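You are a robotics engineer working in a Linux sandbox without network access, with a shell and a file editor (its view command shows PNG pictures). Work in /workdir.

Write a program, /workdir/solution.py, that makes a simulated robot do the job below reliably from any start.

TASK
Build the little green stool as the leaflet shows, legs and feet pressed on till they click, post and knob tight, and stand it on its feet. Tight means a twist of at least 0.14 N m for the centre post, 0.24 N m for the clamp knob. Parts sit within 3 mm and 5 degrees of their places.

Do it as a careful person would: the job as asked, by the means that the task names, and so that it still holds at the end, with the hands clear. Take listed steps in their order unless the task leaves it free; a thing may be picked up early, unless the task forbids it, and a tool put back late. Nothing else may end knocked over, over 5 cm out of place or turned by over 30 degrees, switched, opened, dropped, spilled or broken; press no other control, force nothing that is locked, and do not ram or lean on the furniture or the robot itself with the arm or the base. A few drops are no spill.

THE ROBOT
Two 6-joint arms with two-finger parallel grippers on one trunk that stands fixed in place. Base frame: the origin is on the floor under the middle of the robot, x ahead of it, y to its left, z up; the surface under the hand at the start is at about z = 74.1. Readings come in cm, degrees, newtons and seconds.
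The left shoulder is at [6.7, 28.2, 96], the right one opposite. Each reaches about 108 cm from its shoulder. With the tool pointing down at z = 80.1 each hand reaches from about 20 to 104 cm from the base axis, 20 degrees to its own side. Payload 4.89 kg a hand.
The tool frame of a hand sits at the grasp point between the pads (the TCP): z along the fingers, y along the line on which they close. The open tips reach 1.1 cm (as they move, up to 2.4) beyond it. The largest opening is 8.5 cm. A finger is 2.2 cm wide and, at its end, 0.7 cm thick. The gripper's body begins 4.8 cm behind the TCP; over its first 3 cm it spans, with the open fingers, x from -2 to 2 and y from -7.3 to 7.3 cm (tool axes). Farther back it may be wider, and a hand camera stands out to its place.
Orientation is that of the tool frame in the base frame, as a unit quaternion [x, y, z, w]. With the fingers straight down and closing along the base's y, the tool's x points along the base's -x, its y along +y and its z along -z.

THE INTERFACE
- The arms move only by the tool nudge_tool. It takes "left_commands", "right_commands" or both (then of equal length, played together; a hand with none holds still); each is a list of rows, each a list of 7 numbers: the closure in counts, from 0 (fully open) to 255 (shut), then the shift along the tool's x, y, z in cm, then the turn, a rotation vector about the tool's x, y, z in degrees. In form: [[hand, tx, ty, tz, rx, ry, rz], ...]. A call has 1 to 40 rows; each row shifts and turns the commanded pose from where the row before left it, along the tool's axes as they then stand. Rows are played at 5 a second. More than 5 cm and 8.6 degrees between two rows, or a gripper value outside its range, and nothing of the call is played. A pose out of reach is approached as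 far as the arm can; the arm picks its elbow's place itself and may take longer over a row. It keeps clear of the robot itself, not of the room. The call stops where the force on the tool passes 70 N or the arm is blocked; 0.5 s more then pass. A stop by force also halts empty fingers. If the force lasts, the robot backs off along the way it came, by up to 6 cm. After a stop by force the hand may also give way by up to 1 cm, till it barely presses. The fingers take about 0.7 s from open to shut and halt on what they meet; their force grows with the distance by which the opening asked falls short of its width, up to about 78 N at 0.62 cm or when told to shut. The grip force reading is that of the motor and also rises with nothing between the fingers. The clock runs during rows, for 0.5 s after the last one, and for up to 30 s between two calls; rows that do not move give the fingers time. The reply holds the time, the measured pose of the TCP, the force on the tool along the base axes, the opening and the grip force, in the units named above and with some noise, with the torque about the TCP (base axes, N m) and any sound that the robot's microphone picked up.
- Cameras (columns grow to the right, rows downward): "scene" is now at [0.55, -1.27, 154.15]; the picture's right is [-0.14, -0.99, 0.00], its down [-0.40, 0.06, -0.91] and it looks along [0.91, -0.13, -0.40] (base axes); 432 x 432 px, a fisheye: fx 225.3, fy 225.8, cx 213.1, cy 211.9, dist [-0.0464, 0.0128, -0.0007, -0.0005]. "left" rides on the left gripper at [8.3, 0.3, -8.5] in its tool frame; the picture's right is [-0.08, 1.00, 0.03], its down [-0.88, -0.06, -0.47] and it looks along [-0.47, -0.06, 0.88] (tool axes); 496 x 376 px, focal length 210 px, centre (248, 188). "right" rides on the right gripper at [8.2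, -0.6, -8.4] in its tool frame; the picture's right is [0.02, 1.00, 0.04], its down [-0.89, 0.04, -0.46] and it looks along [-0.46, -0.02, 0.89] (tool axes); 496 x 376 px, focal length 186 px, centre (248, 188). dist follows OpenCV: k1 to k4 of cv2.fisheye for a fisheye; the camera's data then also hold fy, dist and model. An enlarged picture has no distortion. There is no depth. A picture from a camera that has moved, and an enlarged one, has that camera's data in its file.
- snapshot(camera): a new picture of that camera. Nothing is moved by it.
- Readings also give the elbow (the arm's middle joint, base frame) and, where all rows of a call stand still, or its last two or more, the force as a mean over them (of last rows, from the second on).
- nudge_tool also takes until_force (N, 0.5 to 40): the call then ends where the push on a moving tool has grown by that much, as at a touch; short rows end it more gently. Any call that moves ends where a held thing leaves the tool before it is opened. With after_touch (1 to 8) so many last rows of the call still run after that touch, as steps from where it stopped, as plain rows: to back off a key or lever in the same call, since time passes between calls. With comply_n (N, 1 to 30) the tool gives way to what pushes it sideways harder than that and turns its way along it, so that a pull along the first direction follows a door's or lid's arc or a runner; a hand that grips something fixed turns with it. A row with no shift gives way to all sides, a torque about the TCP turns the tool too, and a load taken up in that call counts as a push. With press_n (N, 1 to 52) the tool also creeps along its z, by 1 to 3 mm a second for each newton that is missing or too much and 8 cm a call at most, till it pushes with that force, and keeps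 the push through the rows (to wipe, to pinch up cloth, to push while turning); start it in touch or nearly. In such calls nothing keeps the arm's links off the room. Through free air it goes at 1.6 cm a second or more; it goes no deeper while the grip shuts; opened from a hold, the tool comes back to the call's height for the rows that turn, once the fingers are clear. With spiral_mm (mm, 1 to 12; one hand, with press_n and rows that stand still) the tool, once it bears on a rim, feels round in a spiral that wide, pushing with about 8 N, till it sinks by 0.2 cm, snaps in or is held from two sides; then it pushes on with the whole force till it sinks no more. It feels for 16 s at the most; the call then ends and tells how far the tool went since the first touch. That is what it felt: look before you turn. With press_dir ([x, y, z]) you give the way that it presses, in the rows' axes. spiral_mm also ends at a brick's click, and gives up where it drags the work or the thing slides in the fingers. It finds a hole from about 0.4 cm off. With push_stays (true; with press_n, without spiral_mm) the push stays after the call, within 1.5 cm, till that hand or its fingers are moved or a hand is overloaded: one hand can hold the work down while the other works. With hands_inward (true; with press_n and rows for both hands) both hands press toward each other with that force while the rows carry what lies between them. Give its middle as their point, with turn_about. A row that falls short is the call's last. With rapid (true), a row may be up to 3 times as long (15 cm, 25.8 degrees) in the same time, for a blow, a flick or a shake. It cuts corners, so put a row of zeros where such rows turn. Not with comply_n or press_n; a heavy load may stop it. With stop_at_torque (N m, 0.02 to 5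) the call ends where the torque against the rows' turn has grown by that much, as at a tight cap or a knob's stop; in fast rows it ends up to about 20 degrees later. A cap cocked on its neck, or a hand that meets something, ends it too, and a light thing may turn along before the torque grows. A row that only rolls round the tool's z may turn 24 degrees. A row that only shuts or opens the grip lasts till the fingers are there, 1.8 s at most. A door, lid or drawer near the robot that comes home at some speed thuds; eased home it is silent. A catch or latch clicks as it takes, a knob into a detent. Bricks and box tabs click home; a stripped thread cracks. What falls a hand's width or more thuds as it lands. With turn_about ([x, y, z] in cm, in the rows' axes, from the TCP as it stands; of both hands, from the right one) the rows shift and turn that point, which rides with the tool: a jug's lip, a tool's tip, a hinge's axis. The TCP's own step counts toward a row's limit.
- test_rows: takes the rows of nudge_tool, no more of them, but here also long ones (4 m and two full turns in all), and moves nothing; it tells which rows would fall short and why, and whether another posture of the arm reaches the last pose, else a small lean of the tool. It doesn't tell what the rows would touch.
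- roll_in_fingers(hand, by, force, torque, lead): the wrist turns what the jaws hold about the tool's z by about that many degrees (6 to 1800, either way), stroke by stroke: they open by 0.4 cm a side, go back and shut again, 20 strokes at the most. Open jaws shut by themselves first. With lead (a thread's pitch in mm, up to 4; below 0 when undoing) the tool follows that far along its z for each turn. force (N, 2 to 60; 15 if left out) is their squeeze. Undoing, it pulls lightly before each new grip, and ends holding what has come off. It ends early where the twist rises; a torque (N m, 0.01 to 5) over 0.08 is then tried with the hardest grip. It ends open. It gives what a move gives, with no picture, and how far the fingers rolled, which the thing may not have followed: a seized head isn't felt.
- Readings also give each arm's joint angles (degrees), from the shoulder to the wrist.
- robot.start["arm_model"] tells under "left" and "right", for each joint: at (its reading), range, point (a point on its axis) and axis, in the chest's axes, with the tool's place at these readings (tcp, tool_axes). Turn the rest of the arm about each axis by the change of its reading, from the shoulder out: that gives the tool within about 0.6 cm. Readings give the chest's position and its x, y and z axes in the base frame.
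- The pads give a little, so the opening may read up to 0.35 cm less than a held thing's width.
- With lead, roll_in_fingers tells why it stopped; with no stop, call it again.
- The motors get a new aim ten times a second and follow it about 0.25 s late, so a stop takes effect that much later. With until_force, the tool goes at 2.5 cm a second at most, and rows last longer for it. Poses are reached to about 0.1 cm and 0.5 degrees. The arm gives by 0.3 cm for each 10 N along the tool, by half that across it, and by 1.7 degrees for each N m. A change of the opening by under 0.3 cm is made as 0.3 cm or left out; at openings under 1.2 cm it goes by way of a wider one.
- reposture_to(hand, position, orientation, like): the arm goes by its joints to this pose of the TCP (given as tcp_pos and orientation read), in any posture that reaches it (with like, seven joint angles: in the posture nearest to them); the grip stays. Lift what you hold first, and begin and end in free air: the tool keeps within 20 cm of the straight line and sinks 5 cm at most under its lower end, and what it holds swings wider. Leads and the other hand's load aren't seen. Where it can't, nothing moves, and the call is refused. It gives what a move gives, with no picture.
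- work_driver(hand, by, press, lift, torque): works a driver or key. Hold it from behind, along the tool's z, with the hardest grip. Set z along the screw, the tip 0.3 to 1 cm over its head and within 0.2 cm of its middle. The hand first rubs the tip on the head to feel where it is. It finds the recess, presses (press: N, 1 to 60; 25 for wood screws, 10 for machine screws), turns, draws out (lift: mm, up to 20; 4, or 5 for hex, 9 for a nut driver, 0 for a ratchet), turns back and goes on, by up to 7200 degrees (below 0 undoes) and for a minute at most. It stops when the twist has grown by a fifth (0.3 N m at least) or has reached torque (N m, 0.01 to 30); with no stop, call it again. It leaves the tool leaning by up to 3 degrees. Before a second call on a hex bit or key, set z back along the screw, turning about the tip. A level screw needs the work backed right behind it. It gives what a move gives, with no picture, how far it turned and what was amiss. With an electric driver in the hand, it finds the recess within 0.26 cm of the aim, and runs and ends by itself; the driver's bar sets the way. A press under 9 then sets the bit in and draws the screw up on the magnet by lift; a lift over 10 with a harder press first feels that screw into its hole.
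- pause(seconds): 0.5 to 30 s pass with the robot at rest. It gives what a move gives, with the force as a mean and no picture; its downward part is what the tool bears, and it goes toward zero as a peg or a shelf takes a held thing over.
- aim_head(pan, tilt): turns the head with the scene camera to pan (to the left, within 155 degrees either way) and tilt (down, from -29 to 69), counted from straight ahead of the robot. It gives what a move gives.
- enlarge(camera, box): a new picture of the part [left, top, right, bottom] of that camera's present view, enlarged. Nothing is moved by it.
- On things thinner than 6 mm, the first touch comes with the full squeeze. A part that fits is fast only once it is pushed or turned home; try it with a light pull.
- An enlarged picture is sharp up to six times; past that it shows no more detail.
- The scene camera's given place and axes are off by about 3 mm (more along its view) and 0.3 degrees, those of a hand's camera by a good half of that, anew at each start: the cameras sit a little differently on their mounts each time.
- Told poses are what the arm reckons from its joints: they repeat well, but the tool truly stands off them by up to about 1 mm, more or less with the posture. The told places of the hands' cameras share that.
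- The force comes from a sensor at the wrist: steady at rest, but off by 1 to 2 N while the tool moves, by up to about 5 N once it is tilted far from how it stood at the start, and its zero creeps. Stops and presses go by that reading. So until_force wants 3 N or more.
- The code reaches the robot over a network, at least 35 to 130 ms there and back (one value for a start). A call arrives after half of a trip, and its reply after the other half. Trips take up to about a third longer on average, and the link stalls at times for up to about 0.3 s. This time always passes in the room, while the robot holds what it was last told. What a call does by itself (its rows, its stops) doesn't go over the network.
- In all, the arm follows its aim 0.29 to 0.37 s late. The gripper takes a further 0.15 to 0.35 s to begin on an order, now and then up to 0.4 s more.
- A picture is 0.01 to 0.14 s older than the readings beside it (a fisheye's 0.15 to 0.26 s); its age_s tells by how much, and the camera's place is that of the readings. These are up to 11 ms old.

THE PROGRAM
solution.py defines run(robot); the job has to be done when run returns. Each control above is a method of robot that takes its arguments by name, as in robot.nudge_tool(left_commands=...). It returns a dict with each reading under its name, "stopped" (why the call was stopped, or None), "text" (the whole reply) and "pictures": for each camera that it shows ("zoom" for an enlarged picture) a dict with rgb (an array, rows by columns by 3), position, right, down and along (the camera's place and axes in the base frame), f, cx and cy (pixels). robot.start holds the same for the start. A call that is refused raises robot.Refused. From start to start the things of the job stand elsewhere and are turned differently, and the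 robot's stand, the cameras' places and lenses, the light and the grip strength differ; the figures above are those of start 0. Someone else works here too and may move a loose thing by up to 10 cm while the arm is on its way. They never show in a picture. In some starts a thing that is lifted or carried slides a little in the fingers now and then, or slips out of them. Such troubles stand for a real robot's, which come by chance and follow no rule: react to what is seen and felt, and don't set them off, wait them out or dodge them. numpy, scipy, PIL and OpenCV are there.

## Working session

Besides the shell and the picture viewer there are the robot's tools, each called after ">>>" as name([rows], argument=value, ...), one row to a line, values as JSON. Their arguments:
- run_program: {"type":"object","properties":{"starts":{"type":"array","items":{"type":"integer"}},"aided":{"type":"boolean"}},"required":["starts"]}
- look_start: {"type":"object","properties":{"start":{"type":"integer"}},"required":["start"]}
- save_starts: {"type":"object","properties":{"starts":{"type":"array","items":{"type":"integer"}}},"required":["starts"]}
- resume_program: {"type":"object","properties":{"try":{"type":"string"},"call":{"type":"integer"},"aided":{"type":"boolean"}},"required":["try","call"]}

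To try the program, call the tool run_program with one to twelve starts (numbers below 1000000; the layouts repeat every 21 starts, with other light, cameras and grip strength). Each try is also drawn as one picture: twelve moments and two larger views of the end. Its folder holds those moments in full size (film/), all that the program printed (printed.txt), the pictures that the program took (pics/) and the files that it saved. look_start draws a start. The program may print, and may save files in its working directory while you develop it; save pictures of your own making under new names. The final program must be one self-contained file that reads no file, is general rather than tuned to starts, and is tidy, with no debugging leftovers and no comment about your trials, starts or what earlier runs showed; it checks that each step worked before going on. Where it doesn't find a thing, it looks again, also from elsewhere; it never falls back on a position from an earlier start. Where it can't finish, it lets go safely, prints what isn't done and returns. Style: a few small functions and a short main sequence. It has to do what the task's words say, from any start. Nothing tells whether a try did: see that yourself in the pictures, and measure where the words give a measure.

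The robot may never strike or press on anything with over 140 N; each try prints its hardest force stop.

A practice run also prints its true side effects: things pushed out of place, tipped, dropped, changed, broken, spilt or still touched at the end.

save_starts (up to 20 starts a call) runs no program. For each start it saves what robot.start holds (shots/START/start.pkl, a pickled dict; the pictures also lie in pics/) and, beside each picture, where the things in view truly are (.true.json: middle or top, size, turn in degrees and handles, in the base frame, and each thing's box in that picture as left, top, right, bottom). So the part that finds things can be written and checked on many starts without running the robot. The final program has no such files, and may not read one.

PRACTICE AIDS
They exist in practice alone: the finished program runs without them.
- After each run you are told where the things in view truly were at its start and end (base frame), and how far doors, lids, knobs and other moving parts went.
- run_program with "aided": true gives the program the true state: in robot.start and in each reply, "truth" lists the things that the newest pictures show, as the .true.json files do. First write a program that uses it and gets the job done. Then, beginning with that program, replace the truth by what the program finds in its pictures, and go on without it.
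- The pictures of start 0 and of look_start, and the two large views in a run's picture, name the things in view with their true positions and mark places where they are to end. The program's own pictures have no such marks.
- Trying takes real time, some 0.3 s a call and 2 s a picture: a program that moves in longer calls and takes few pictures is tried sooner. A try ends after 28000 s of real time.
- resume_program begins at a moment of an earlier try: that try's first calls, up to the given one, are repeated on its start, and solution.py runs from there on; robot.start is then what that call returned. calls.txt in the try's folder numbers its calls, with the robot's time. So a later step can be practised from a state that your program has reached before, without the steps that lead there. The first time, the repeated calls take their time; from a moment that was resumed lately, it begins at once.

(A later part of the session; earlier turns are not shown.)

View /tmp/m.png

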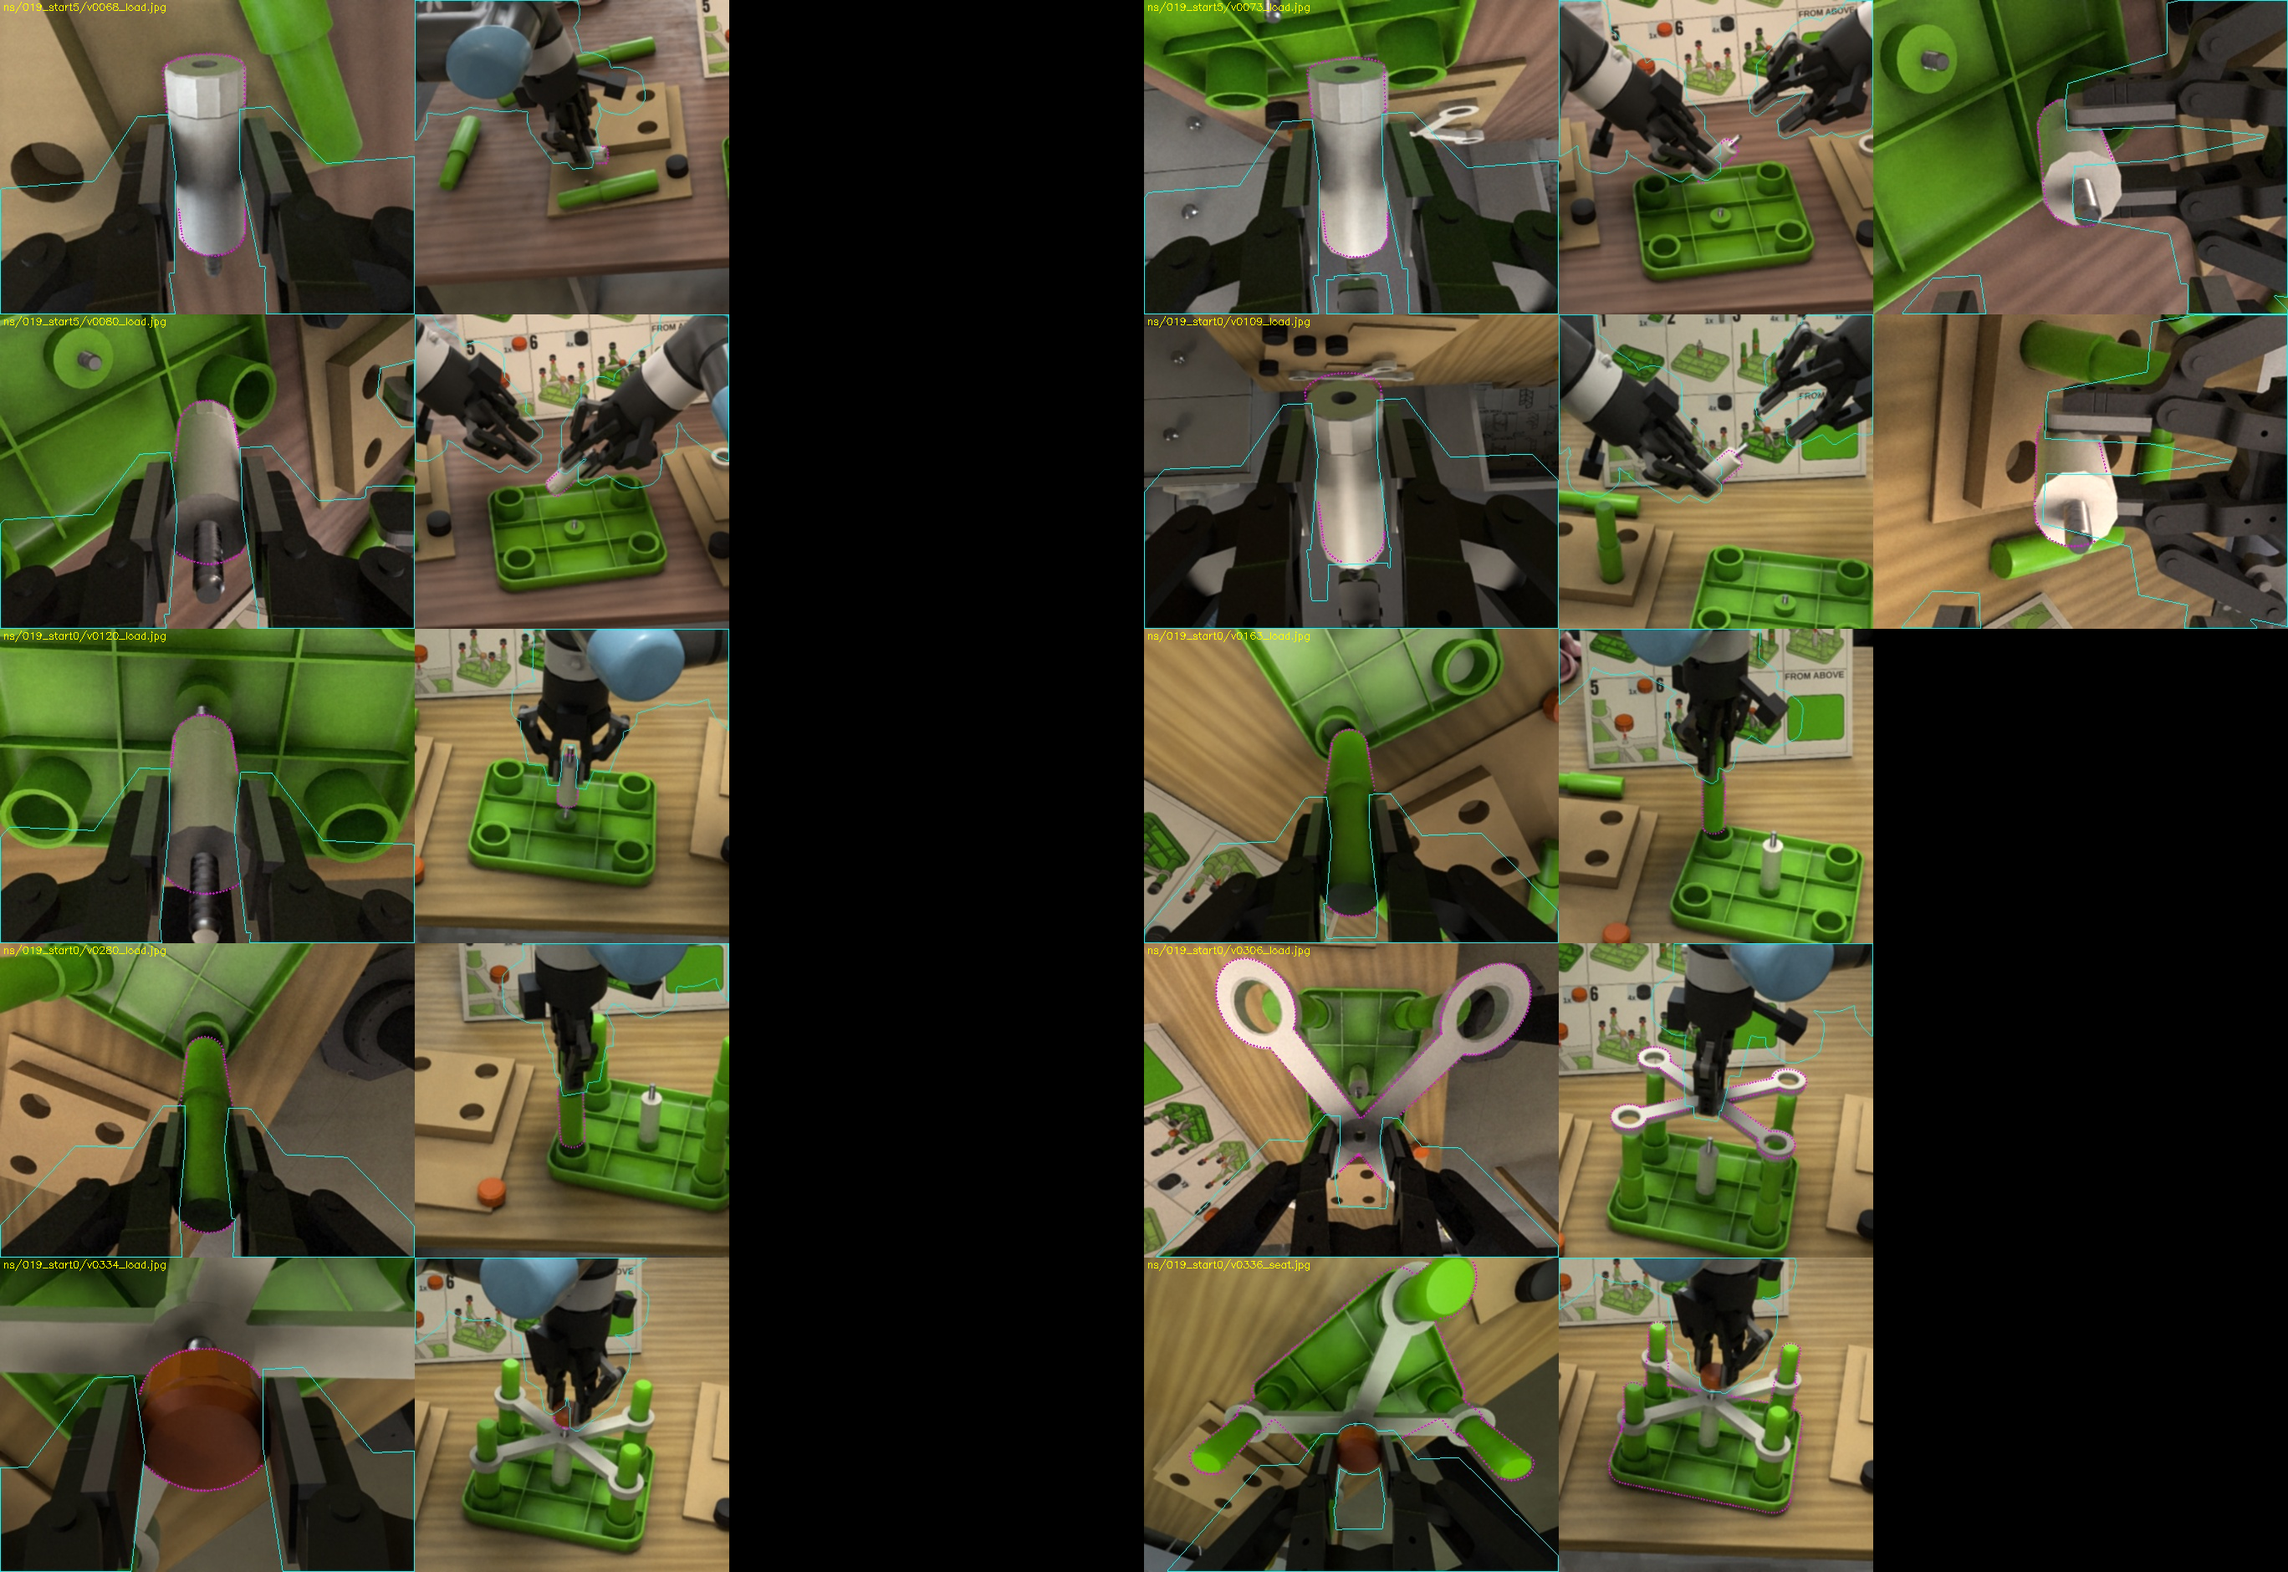

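```bash
cd /workdir && wc -l src/*.py && cat src/10_geometry.py src/20_arms.py
```

```text
   67 src/10_geometry.py
  192 src/20_arms.py
   77 src/30_shapes.py
  204 src/40_vision.py
  210 src/50_survey.py
  216 src/60_planning.py
  162 src/70_bench.py
  316 src/80_steps.py
   76 src/90_debug.py
 1520 total
"""Builds the little green stool: post, legs, brace, knob, feet; then stands it up.

Lengths are in cm, angles in degrees, poses are 4 x 4 matrices in the base frame.
Every part's own z points up as it sits on the upside-down seat, from its lower end.
"""
import itertools

import cv2
import numpy as np
from scipy import ndimage
from scipy.spatial import ConvexHull
from scipy.spatial.transform import Rotation

X, Y, Z = np.eye(3)
DOWN = np.diag([-1.0, 1.0, -1.0])


class Failed(Exception):
    """A step did not work."""


# ---------------------------------------------------------------- geometry

def unit(v):
    return np.asarray(v, float) / (np.linalg.norm(v, axis=-1, keepdims=True) + 1e-12)


def turn(axis, degrees):
    return Rotation.from_rotvec(unit(axis) * np.radians(degrees)).as_matrix()


def pose(place=(0, 0, 0), axes=np.eye(3)):
    T = np.eye(4)
    T[:3, :3], T[:3, 3] = axes, place
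    return T


def frame(z, x):
    """Axes with this z, and with x as near to the given one as can be."""
    z = unit(z)
    y = unit(np.cross(z, x))
    return np.stack([np.cross(y, z), y, z], axis=1)


def moved(T, shift):
    return pose(shift) @ T


def backed(T, distance):
    """The tool's pose, drawn back along its fingers."""
    return T @ pose(-distance * Z)


def placed(T, points):
    return np.asarray(points) @ T[:3, :3].T + T[:3, 3]


def angle(a, b):
    return np.degrees(np.arccos(np.clip(unit(a) @ unit(b), -1, 1)))


def heading(v):
    return np.degrees(np.arctan2(v[1], v[0]))


inverse = np.linalg.inv


# ---------------------------------------------------------------- the arms

OPEN = 8.5
STIFFNESS = 23.0
ARM_REACH = 80.5
ROLL_LIMIT = 168.0


class Arm:
    """One arm. The right one is reckoned as the mirror image of the left."""

    def __init__(self, rig, name, side):
        self.rig, self.name, self.side = rig, name, side
        self.mirror = np.diag([1.0, side, 1.0, 1.0])
        self.base = np.array([6.0, 42.0 * side, 96.0])
        self.rest = pose([48, 33 * side, 120], DOWN)
        self.width, self.held, self.zero = OPEN, None, np.zeros(2)

    @property
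    def other(self):
        return self.rig.right if self is self.rig.left else self.rig.left

    def reading(self, what):
        return np.array(self.rig.state[f'{self.name}_{what}'])

    @property
    def pose(self):
        return pose(self.reading('tcp_pos'), Rotation.from_quat(self.reading('orientation')).as_matrix())

    def posture(self, T):
        """The swivel and wrist angles for a pose, and the places of the three wrist joints."""
        T = self.mirror @ moved(T, -self.base) @ self.mirror
        last = T[:3, 3] - 24.2 * T[:3, 2]
        swivel = heading(last) + np.degrees(np.arcsin(13.4 / max(np.hypot(*last[:2]), 13.5)))
        plane = turn(Z, swivel)
        R = plane.T @ T[:3, :3] @ DOWN
        pitch = np.arctan2(R[0, 2], R[2, 2])
        wrist = np.degrees([pitch, -np.arcsin(np.clip(R[1, 2], -1, 1)), np.arctan2(R[1, 0], R[1, 1])])
        middle = last - plane @ [10 * np.cos(pitch), 0, -10 * np.sin(pitch)]
        joints = np.array([middle + 13.4 * plane[:, 1], middle, last])
        return np.array([swivel, *wrist]), joints * [1, self.side, 1] + self.base

    def reaches(self, T, spare=0.0):
        (_, pitch, lean, roll), joints = self.posture(T)
        stretch = np.linalg.norm(joints[0] - self.base)
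        return (25 < stretch < ARM_REACH - spare and abs(roll) < ROLL_LIMIT - 2 * spare
                and abs(lean) < 70 and abs(pitch) < 80)

    def balls(self, T, width):
        """Balls that fill the hand, the wrist and the end of the forearm."""
        joints = self.posture(T)[1]
        forearm = joints[0] + np.outer((8, 16, 24), unit(self.base - joints[0]))
        centres = np.vstack([joints, joints[:2].mean(0), forearm])
        return np.vstack([hand_balls(T, width), np.insert(centres, 3, 7, axis=1)])

    def oriented(self, angles):
        swivel, pitch, lean, roll = angles
        R = turn(Z, swivel) @ turn(Y, pitch) @ turn(X, lean) @ turn(Z, roll) @ DOWN
        return self.mirror[:3, :3] @ R @ self.mirror[:3, :3]

    def rolls(self, T, roll):
        """Poses from this one on, in which only the wrist rolls, up to this angle."""
        *others, first = self.posture(T)[0]
        return [pose(T[:3, 3], self.oriented([*others, a]))
                for a in np.linspace(first, roll, int(abs(roll - first) / 22) + 2)]

    def drawn_in(self, T):
        """The pose, moved toward the shoulder until the arm is long enough."""
        for _ in range(30):
            out = self.posture(T)[1][0] - self.base
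            if np.linalg.norm(out) < ARM_REACH:
                break
            T = moved(T, -0.5 * unit(out * [1, 1, 0]))
        return T

    def way(self, goal, height=0.0):
        """Poses that lead to the goal by way of this height, without winding up the wrist."""
        start, end = (self.drawn_in(moved(T, max(height - T[2, 3], 0) * Z)) for T in (self.pose, goal))
        first, last = self.posture(start)[0], self.posture(end)[0]
        shift = end[:3, 3] - start[:3, 3]
        count = int(max(np.linalg.norm(shift) / 4.4, angle(start[:3, 2], end[:3, 2]) / 5.5)) + 1
        roll = last[3] - first[3] + last[0] - first[0]
        early = np.array([0, 0, 0, roll - np.clip(roll, -5 * count, 5 * count)])
        return self.rolls(start, first[3] + early[3]) + [
            self.drawn_in(pose(start[:3, 3] + f * shift, self.oriented((1 - f) * (first + early) + f * last)))
            for f in np.linspace(0, 1, count + 1)[1:]] + [goal]

    def row(self, shift=(0, 0, 0), spin=(0, 0, 0)):
        return [float(v) for v in (np.clip(255 * (1 - self.width / OPEN), 0, 255), *shift, *spin)]

    def rows(self, poses, step=4.6, start=None):
        rows, A = [], self.pose if start is None else start
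        for B in poses:
            shift = B[:3, 3] - A[:3, 3]
            spin = Rotation.from_matrix(A[:3, :3].T @ B[:3, :3]).as_rotvec(degrees=True)
            length, size = np.linalg.norm(shift), np.linalg.norm(spin)
            if length < 1e-4 and np.abs(spin[:2]).max() < 1e-3 and size < 23:
                rows += [self.row(spin=spin * Z)] * int(size > 0.01)
            else:
                count = int(max(length / step, size / 8.2)) + 1
                rows += [self.row(shift / count @ A[:3, :3] @ turn(spin, size * i / count), spin / count)
                         for i in range(count)]
            A = B
        return rows or [self.row()]

    def play(self, rows, **options):
        return self.rig.play({self: rows}, **options)

    def check(self, goal):
        T = self.pose
        if np.linalg.norm(T[:3, 3] - goal[:3, 3]) > 1.2 or np.abs(T[:3, :3] - goal[:3, :3]).max() > 0.08:
            raise Failed(f'the {self.name} hand did not get to its place')

    def move(self, *poses, step=2.0):
        self.play(self.rows(poses, step) + [self.row()])
        self.check(poses[-1])

    def travel_rows(self, goal, height=0.0):
        way = self.way(goal, height)
        return self.rows(way[:-1]) + self.rows([goal], 2.0, way[-2]) + [self.row()]

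    def feel(self, goal, force=5.0, step=0.3):
        """Goes toward the goal, and tells whether a touch stopped it."""
        return self.play(self.rows([goal], step), until_force=force)

    def grip(self, width=0.0):
        self.width = width
        self.play([self.row()])
        return self.reading('opening')

    @property
    def strain(self):
        """The upward force on the tool, and the twist about the vertical."""
        return np.array([self.reading('contact_force')[2], self.reading('moment')[2]]) - self.zero

    def tare(self):
        self.play([self.row()] * 2)
        self.zero = self.zero + self.strain

    def press(self, force, rows=None, **options):
        """Presses downward, through these rows or standing still."""
        return self.play(rows or [self.row()] * 8, press_n=force, press_dir=(-self.pose[2, :3]).tolist(), **options)

    def rise(self, height):
        self.play([self.row(height * self.pose[2, :3])] + [self.row()] * 3)

    def ease(self):
        self.rise(max(self.strain[0] - 1, 0) / STIFFNESS)

    def pull(self):
        """Pulls lightly at the load, and tells whether the seat hangs on it."""
        self.ease()
        self.rise(0.5)
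        fast = self.strain[0] < -1.3
        self.rise(-0.5)
        return fast

    def release(self):
        self.held = None
        self.grip(min(self.reading('opening') + 1.6, OPEN))


class Rig:
    """The robot, with its newest readings and a count of the clicks that it heard."""

    def __init__(self, robot):
        self.robot, self.state, self.clicks = robot, dict(robot.start), 0
        self.left, self.right = self.arms = Arm(self, 'left', 1), Arm(self, 'right', -1)

    def call(self, name, **arguments):
        try:
            reply = getattr(self.robot, name)(**arguments)
        except self.robot.Refused as refusal:
            raise Failed(f'{name} was refused: {refusal}') from refusal
        self.state.update(reply)
        self.clicks += sum(line.startswith('heard') and ('snap' in line or 'click' in line)
                           for line in reply['text'].splitlines())
        return reply

    def play(self, rows, **options):
        """Plays rows for one arm or both, and tells whether something stopped them."""
        count = max(map(len, rows.values()))
        rows = {f'{arm.name}_commands': own + [arm.row()] * (count - len(own)) for arm, own in rows.items()}
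        return any(self.call('nudge_tool', **{key: own[i:i + 40] for key, own in rows.items()}, **options)['stopped']
                   for i in range(0, count, 40))

    def travel(self, goals, height=0.0):
        self.play({arm: arm.travel_rows(goal, height) for arm, goal in goals.items()})
        for arm, goal in goals.items():
            arm.check(goal)
```

```bash
cd /workdir && cat src/30_shapes.py src/40_vision.py
```

```text
# ---------------------------------------------------------------- shapes

def lathe(*profile, at=((0, 0),)):
    """The corners of a convex body: a profile of (radius, height), turned about upright axes."""
    a = np.radians(np.arange(0, 360, 15))
    return np.array([(x + r * c, y + r * s, z) for x, y in at for r, z in profile
                     for c, s in zip(np.cos(a), np.sin(a))])


def box(xs, ys, zs):
    return np.array(list(itertools.product(xs, ys, zs)), float)


BALL = lathe((0.4, -0.95), (0.95, -0.4), (0.95, 0.4), (0.4, 0.95))
CORNERS = np.array([(1, 1), (-1, 1), (-1, -1), (1, -1)])
SOCKETS = CORNERS * (8.5, 6.0)
# Weights for log red, green and blue; with them a part stands out from wood and card by about 1.
GREEN, ORANGE, WHITE, BLACK, DARK = np.array(
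    [(-2, 2, 0), (2.2, -2, -0.2), (-1.6, 0.1, 1.9), (-0.8, -0.7, 0.8), (-0.5, -0.5, -0.3)], 'f4')
TINT = dict(seat=GREEN, post=WHITE, leg=GREEN, brace=WHITE, knob=ORANGE, foot=BLACK, leaflet=WHITE, block=DARK)
SHAPE = dict(
    seat=[lathe((2.38, 1.0), (2.4, 2.2), at=CORNERS * (9.12, 6.62))]
    + [lathe((2.0, 1), (2.0, 3.55), at=[s]) for s in SOCKETS],
    post=[lathe((1.23, 0.1), (1.23, 6.8))],
    leg=[lathe((1.22, 0.05), (1.47, 0.3), (1.47, 8.1)), lathe((1.13, 8.1), (1.13, 14.05), (0.88, 14.3))],
    brace=[lathe((2.04, 0.6), (2.04, 0.95), at=[s]) for s in SOCKETS] + [lathe((1.7, 0.6), (1.7, 0.95))]
    + [lathe((0.9, 0.6), (0.9, 0.95), at=[s, -s]) for s in SOCKETS[:2]],
    knob=[lathe((1.67, 0), (1.67, 1.4), (1.4, 1.7))],
    foot=[lathe((1.68, -0.1), (1.68, 1.8))],
    leaflet=[np.array([(0, -21, 0), (0, 21, 0), (15, 21, 25.9), (15, -21, 25.9)])],
    table=[np.array([(0, -62.5, 0), (0, 62.5, 0), (82, 62.5, 0), (82, -62.5, 0)])],
    tray=[np.insert(CORNERS * (13.8, 12.9), 2, 0.6, axis=1)],
    block=[lathe((1.55, 3.1), at=[c]) for c in CORNERS * (4.1, 4.8)])
# What a hand has to keep clear of, where that is more than the outline that is seen.
SOLID = dict(
    SHAPE,
    seat=[lathe((1.9, 0), (2.4, 0.6), (2.4, 2.2), at=CORNERS * (9.12, 6.62))] + SHAPE['seat'][1:],
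    brace=[np.vstack([body - 0.6 * Z, body + 0.2 * Z]) for body in SHAPE['brace']],
    foot=[lathe((1.68, 0), (1.68, 2.1))],
    post=SHAPE['post'] + [lathe((0.4, 7), (0.4, 8.9))],
    leaflet=[np.vstack([SHAPE['leaflet'][0], box((-0.5, 18), (-21, 21), (0,))])],
    table=[box((-25, 90), (-90, 90), (-9, 0))],
    tray=[box((-13.8, 13.8), (-12.9, 12.9), (0, 0.8))],
    block=[box((-7.2, 7.2), (-8.1, 8.1), (0, 3.1)), box((-17.7, 9.1), (-10.6, 10.6), (0, 0.75))])
LENGTH = dict(seat=3.65, post=7.0, leg=14.4, brace=1.15, knob=1.8, foot=2.2, block=3.1, leaflet=0, table=0, tray=0)
# The leaflet's steps: where on the seat the lower ends of the parts belong.
STEPS = dict(post=[(0, 0, 1.9)], leg=[(x, y, 0.45) for x, y in SOCKETS], brace=[(0, 0, 8.6)],
             knob=[(0, 0, 9.8)], foot=[(x, y, 13.4) for x, y in SOCKETS])


def tip_reach(width):
    return np.interp(width, [0, 3.5, 5.5, 7, OPEN], [2.36, 2.26, 1.96, 1.6, 1.05])


def fingers(width):
    """Convex bodies, in the tool's frame, that cover what a hand's camera sees of its gripper."""
    y, z = width / 2, tip_reach(width)
    tip = box((-1.2, 1.2), (y - 0.05, y + 0.85), (z + 0.05,))
    root = box((-1.4, 1.4), (y - 0.05, y + 1.7), (z - 3.7,))
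    joint = box((-1.9, 1.9), (y + 0.1, y + 3.4), (z - 3.7, z - 5.2))
    knuckle = box((-2.1, 2.1), (0.4, 5 + width / 3.5), (-7.2,))
    one = [np.vstack([tip, root]), np.vstack([joint, knuckle])]
    return one + [body * (1, -1, 1) for body in one] + [box((-2, 3.4), (-4, 4), (-7.5, -5.6))]


def hand_balls(T, width):
    """Balls that fill the gripper and its camera, the large ones with room to spare: rows of x, y, z, radius."""
    y, z = width / 2, tip_reach(width)
    finger = [(x, y + 0.35, z - back, 0.35) for x in (-0.75, 0, 0.75) for back in (0.35, 1.1, 1.9)]
    finger += [(x, y + out, z - back, radius) for x in (-0.7, 0.7)
               for out, back, radius in ((0.6, 2.9, 0.7), (1.1, 4.4, 1.2), (2.2, 5.3, 1.2), (2.0, 7.4, 1.7))]
    finger += [(0, 1.5, -7, 2.2), (0, 4.8, -9, 2.4)]
    body = [(0, 0, -11.5, 4.5), (0, 0, -16, 5), (0, 0, -20, 5), (8.6, 0, -9.3, 3), (5, 0, -12, 3), (-4, 0, -11, 3.2)]
    balls = np.vstack([finger, np.multiply(finger, (1, -1, 1, 1)), body])
    return np.c_[placed(T, balls[:, :3]), balls[:, 3]]


# ---------------------------------------------------------------- seeing

def nudged(T, change, about=(0, 0, 0)):
    """The pose, shifted and turned by six numbers in its own axes."""
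    R = Rotation.from_rotvec(change[3:6], degrees=True).as_matrix()
    return T @ pose(change[:3] + about - R @ about, R)


def camera_pose(picture):
    return pose(picture['position'], np.stack([picture[k] for k in ('right', 'down', 'along')], axis=1))


class Camera:
    """A camera, and how far it truly sits from its told place."""

    def __init__(self, rig, name, arm=None):
        self.rig, self.name, self.arm, self.error = rig, name, arm, np.zeros(6)
        self.doubt = np.array([0.3, 0.3, 0.5, 0.3, 0.3, 0.3]) * (0.55 if arm else 1)
        self.lens = rig.call('snapshot', camera=name)['pictures'][name]
        self.mount = inverse(self.carrier()) @ camera_pose(self.lens)

    def carrier(self):
        return self.arm.pose if self.arm else np.eye(4)

    def look(self, point=None, radius=None):
        """A new view: all that the camera sees, or enlarged round a point."""
        if point is None:
            picture = self.rig.call('snapshot', camera=self.name)['pictures'][self.name]
        else:
            picture = self.rig.call('enlarge', camera=self.name, box=self.window(point, radius))['pictures']['zoom']
        view = View(picture, self)
        for arm in self.rig.arms:
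            bodies = [placed(arm.pose, body) for body in fingers(arm.reading('opening'))]
            if arm is not self.arm:
                bodies += [ball[:3] + ball[3] * BALL for ball in arm.balls(arm.pose, OPEN) if ball[3] > 2]
                bodies = [body for body in bodies if placed(inverse(view.told), body)[:, 2].min() > 2]
            view.hide(bodies)
        return view

    def window(self, point, radius):
        lens, size = self.lens, np.array(self.lens['rgb'].shape[1::-1])
        ray = placed(inverse(self.carrier() @ self.mount), point)
        depth = max(ray[2], 1)
        if lens.get('model') == 'fisheye':
            depth = np.linalg.norm(ray) * np.sinc(angle(ray, Z) / 180)
        half = size / 2 * np.clip(2 * radius * lens['f'] / depth / size.min(), 0.2, 1)
        middle = np.clip(lens['f'] * ray[:2] / depth + (lens['cx'], lens['cy']), half, size - half)
        return [int(round(v)) for v in (*(middle - half), *(middle + half))]


class View:
    """A picture, with a mask of what in it is not hidden."""

    def __init__(self, picture, camera):
        self.camera, self.told = camera, camera_pose(picture)
        self.focal, self.centre = picture['f'], np.array([picture['cx'], picture['cy']]) - 0.5
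        self.rgb = cv2.GaussianBlur(np.asarray(picture['rgb'], 'f4'), (0, 0), 0.8)
        self.clear = np.ones(self.rgb.shape[:2], 'f4')

    def project(self, points, error=None):
        T = nudged(self.told, self.camera.error if error is None else error)
        rays = (points - T[:3, 3]) @ T[:3, :3]
        return self.centre + self.focal * rays[..., :2] / np.maximum(rays[..., 2:], 0.5)

    def sample(self, image, pixels):
        return cv2.remap(image, pixels.astype('f4'), None, cv2.INTER_LINEAR)

    def cover(self, bodies):
        mask = np.zeros(self.clear.shape, 'f4')
        for body in bodies:
            cv2.fillConvexPoly(mask, cv2.convexHull(np.int32(8 * self.project(body))), 1, shift=3)
        return mask

    def hide(self, bodies):
        self.clear = self.clear * (1 - cv2.dilate(self.cover(bodies), np.ones((5, 5))))

    def outline(self, bodies, clear):
        """Points on the bodies' common outline that the view shows, and its normals there."""
        points, normals = [], []
        for body in bodies:
            pixels = self.project(body)
            ring = cv2.convexHull(pixels.astype('f4'), returnPoints=False)[:, 0]
            ring = np.append(ring, ring[0])
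            sides = np.diff(pixels[ring], axis=0)
            along = np.append(0, np.cumsum(np.linalg.norm(sides, axis=1)))
            at = np.linspace(0, along[-1], int(np.clip(along[-1] / 4, 12, 240)), endpoint=False)
            points.append(np.stack([np.interp(at, along, c) for c in body[ring].T], axis=1))
            normals.append(unit(sides[np.searchsorted(along, at, 'right') - 1])[:, ::-1] * (1, -1))
        points, normals = np.vstack(points), np.vstack(normals)
        near = self.project(points)[:, None] + normals[:, None] * np.array([[3], [-3]])
        shown = (self.sample(self.cover(bodies), near)[:, 0] < 0.1) & (self.sample(clear, near).min(1) > 0.9)
        return points[shown], normals[shown]

    def edges(self, part, reach):
        """Seeks the outline within reach: its points and normals, the edges found, and their weights."""
        tint, clear = TINT[part.kind], self.clear * (1 - self.cover(part.trim()))
        points, normals = self.outline(part.bodies(), clear)
        if not len(points):
            return points, normals, normals, np.zeros(0)
        pixels, each = self.project(points), np.arange(len(points))
        span = int(np.clip(reach * self.focal / np.linalg.norm(points.mean(0) - self.told[:3, 3]), 3, 60))
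        steps = np.arange(-span - 3, span + 4)
        line = pixels[:, None] + normals[:, None] * steps[:, None]
        rgb, clear = self.sample(self.rgb, line), self.sample(clear, line) > 0.99
        shade = np.log(rgb + 8) @ tint
        drop = (shade[:, :-6] + shade[:, 1:-5] - shade[:, 5:-1] - shade[:, 6:]) / 2 * clear[:, :-6] * clear[:, 6:]
        lengths = np.linalg.norm(rgb[:, 2:] - rgb[:, :-2], axis=2)[:, 2:-2]
        best = (lengths ** 0.3 * np.clip(drop, 0, 1.5) * np.exp(-0.5 * (steps[3:-3] / span) ** 2)).argmax(1)
        near = rgb[each[:, None], best[:, None] + np.arange(7)]
        level = (near * (tint / (near[:, -1:] + 8))).sum(2)
        falls = np.maximum(-np.diff(level, axis=1), 1e-6) ** 2
        offset = steps[best + 3] + falls @ np.arange(-2.5, 3) / falls.sum(1)
        return points, normals, pixels + normals * offset[:, None], np.clip(4 * drop[each, best] - 0.8, 0, 1)


class Part:
    """A thing and where it is. The seat also lists the kinds and places of what is fitted to it."""

    def __init__(self, kind, T, scale, fitted=()):
        self.kind, self.pose, self.scale, self.fitted, self.quality = kind, T, scale, fitted, 0.0

    @property
    def axis(self):
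        return self.pose[:3, 2]

    @property
    def upright(self):
        return abs(self.axis[2]) > 0.75

    @property
    def middle(self):
        return self.point(Z * LENGTH[self.kind] / 2)

    @property
    def centre(self):
        """The middle of the thing together with what is fitted to it."""
        return self.point(Z * max([LENGTH[self.kind]] + [at[2] + LENGTH[kind] for kind, at in self.fitted]) / 2)

    def point(self, local):
        return placed(self.pose, self.scale * np.asarray(local))

    def bodies(self):
        """The bodies that show in its colour."""
        return [self.point(body + at) for kind, at in [(self.kind, 0), *self.fitted] for body in SHAPE[kind]
                if kind in (self.kind, 'leg')]

    def trim(self):
        """The bodies of other colours that are fitted to it."""
        return [self.point(body + at) for kind, at in self.fitted for body in SOLID[kind] if kind != 'leg']

    def solids(self):
        return [self.point(body + at) for kind, at in [(self.kind, 0), *self.fitted] for body in SOLID[kind]]

    def at(self, T):
        return Part(self.kind, T, self.scale, self.fitted)

    def carried(self, T):
        return self.at(T @ self.pose)

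    def reversed(self):
        return self.at(self.pose @ pose(Z * LENGTH[self.kind] * self.scale, turn(X, 180)))

    def changed(self, change):
        about = Z * LENGTH[self.kind] / 2 * self.scale
        return Part(self.kind, nudged(self.pose, change, about), self.scale + change[6], self.fitted)


def fit(part, views, doubt, reach=1.0, calibrate=False):
    """The part, moved till its outline lies on the views' edges.

    doubt tells how far off its shifts and turns may be, in its own axes. With calibrate,
    the part's size and the cameras' errors are found too.
    """
    cameras = list({view.camera: None for view in views}) if calibrate else []
    doubt = np.concatenate([doubt, [0.03 * calibrate]] + [camera.doubt for camera in cameras])
    state = np.concatenate([np.zeros(7)] + [camera.error / camera.doubt for camera in cameras])
    free = np.eye(len(state))[doubt > 0]

    def misses(state):
        change = state * doubt
        guess, errors = part.changed(change), dict(zip(cameras, change[7:].reshape(-1, 6)))
        return np.concatenate([
            ((view.project(guess.point(local), errors.get(view.camera)) - found) * normals).sum(1) / blur
            for view, local, normals, found, blur in matches])

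    for span in np.geomspace(reach, 0.2, 6):
        guess, matches, weights = part.changed(state * doubt), [], []
        for view in views:
            points, normals, found, weight = view.edges(guess, span)
            blur = 0.6 + 0.04 * view.focal / np.linalg.norm(guess.middle - view.told[:3, 3])
            matches.append((view, placed(inverse(guess.pose), points) / guess.scale, normals, found, blur))
            weights.extend(weight)
        for _ in range(2):
            miss = misses(state)
            trust = 0.3 * np.array(weights) / (1 + (miss * 0.15 / span) ** 2) ** 2
            J = np.stack([misses(state + 1e-3 * step) - miss for step in free]) / 1e-3
            state = state - np.linalg.solve(J * trust @ J.T + np.eye(len(J)), J * trust @ miss + free @ state) @ free
        for camera, error in zip(cameras, (state * doubt)[7:].reshape(-1, 6)):
            camera.error = error
    result = part.changed(state * doubt)
    result.quality = np.sum(weights * np.exp(-(misses(state) / 1.5) ** 2)) / max(len(weights), 30)
    return result
```

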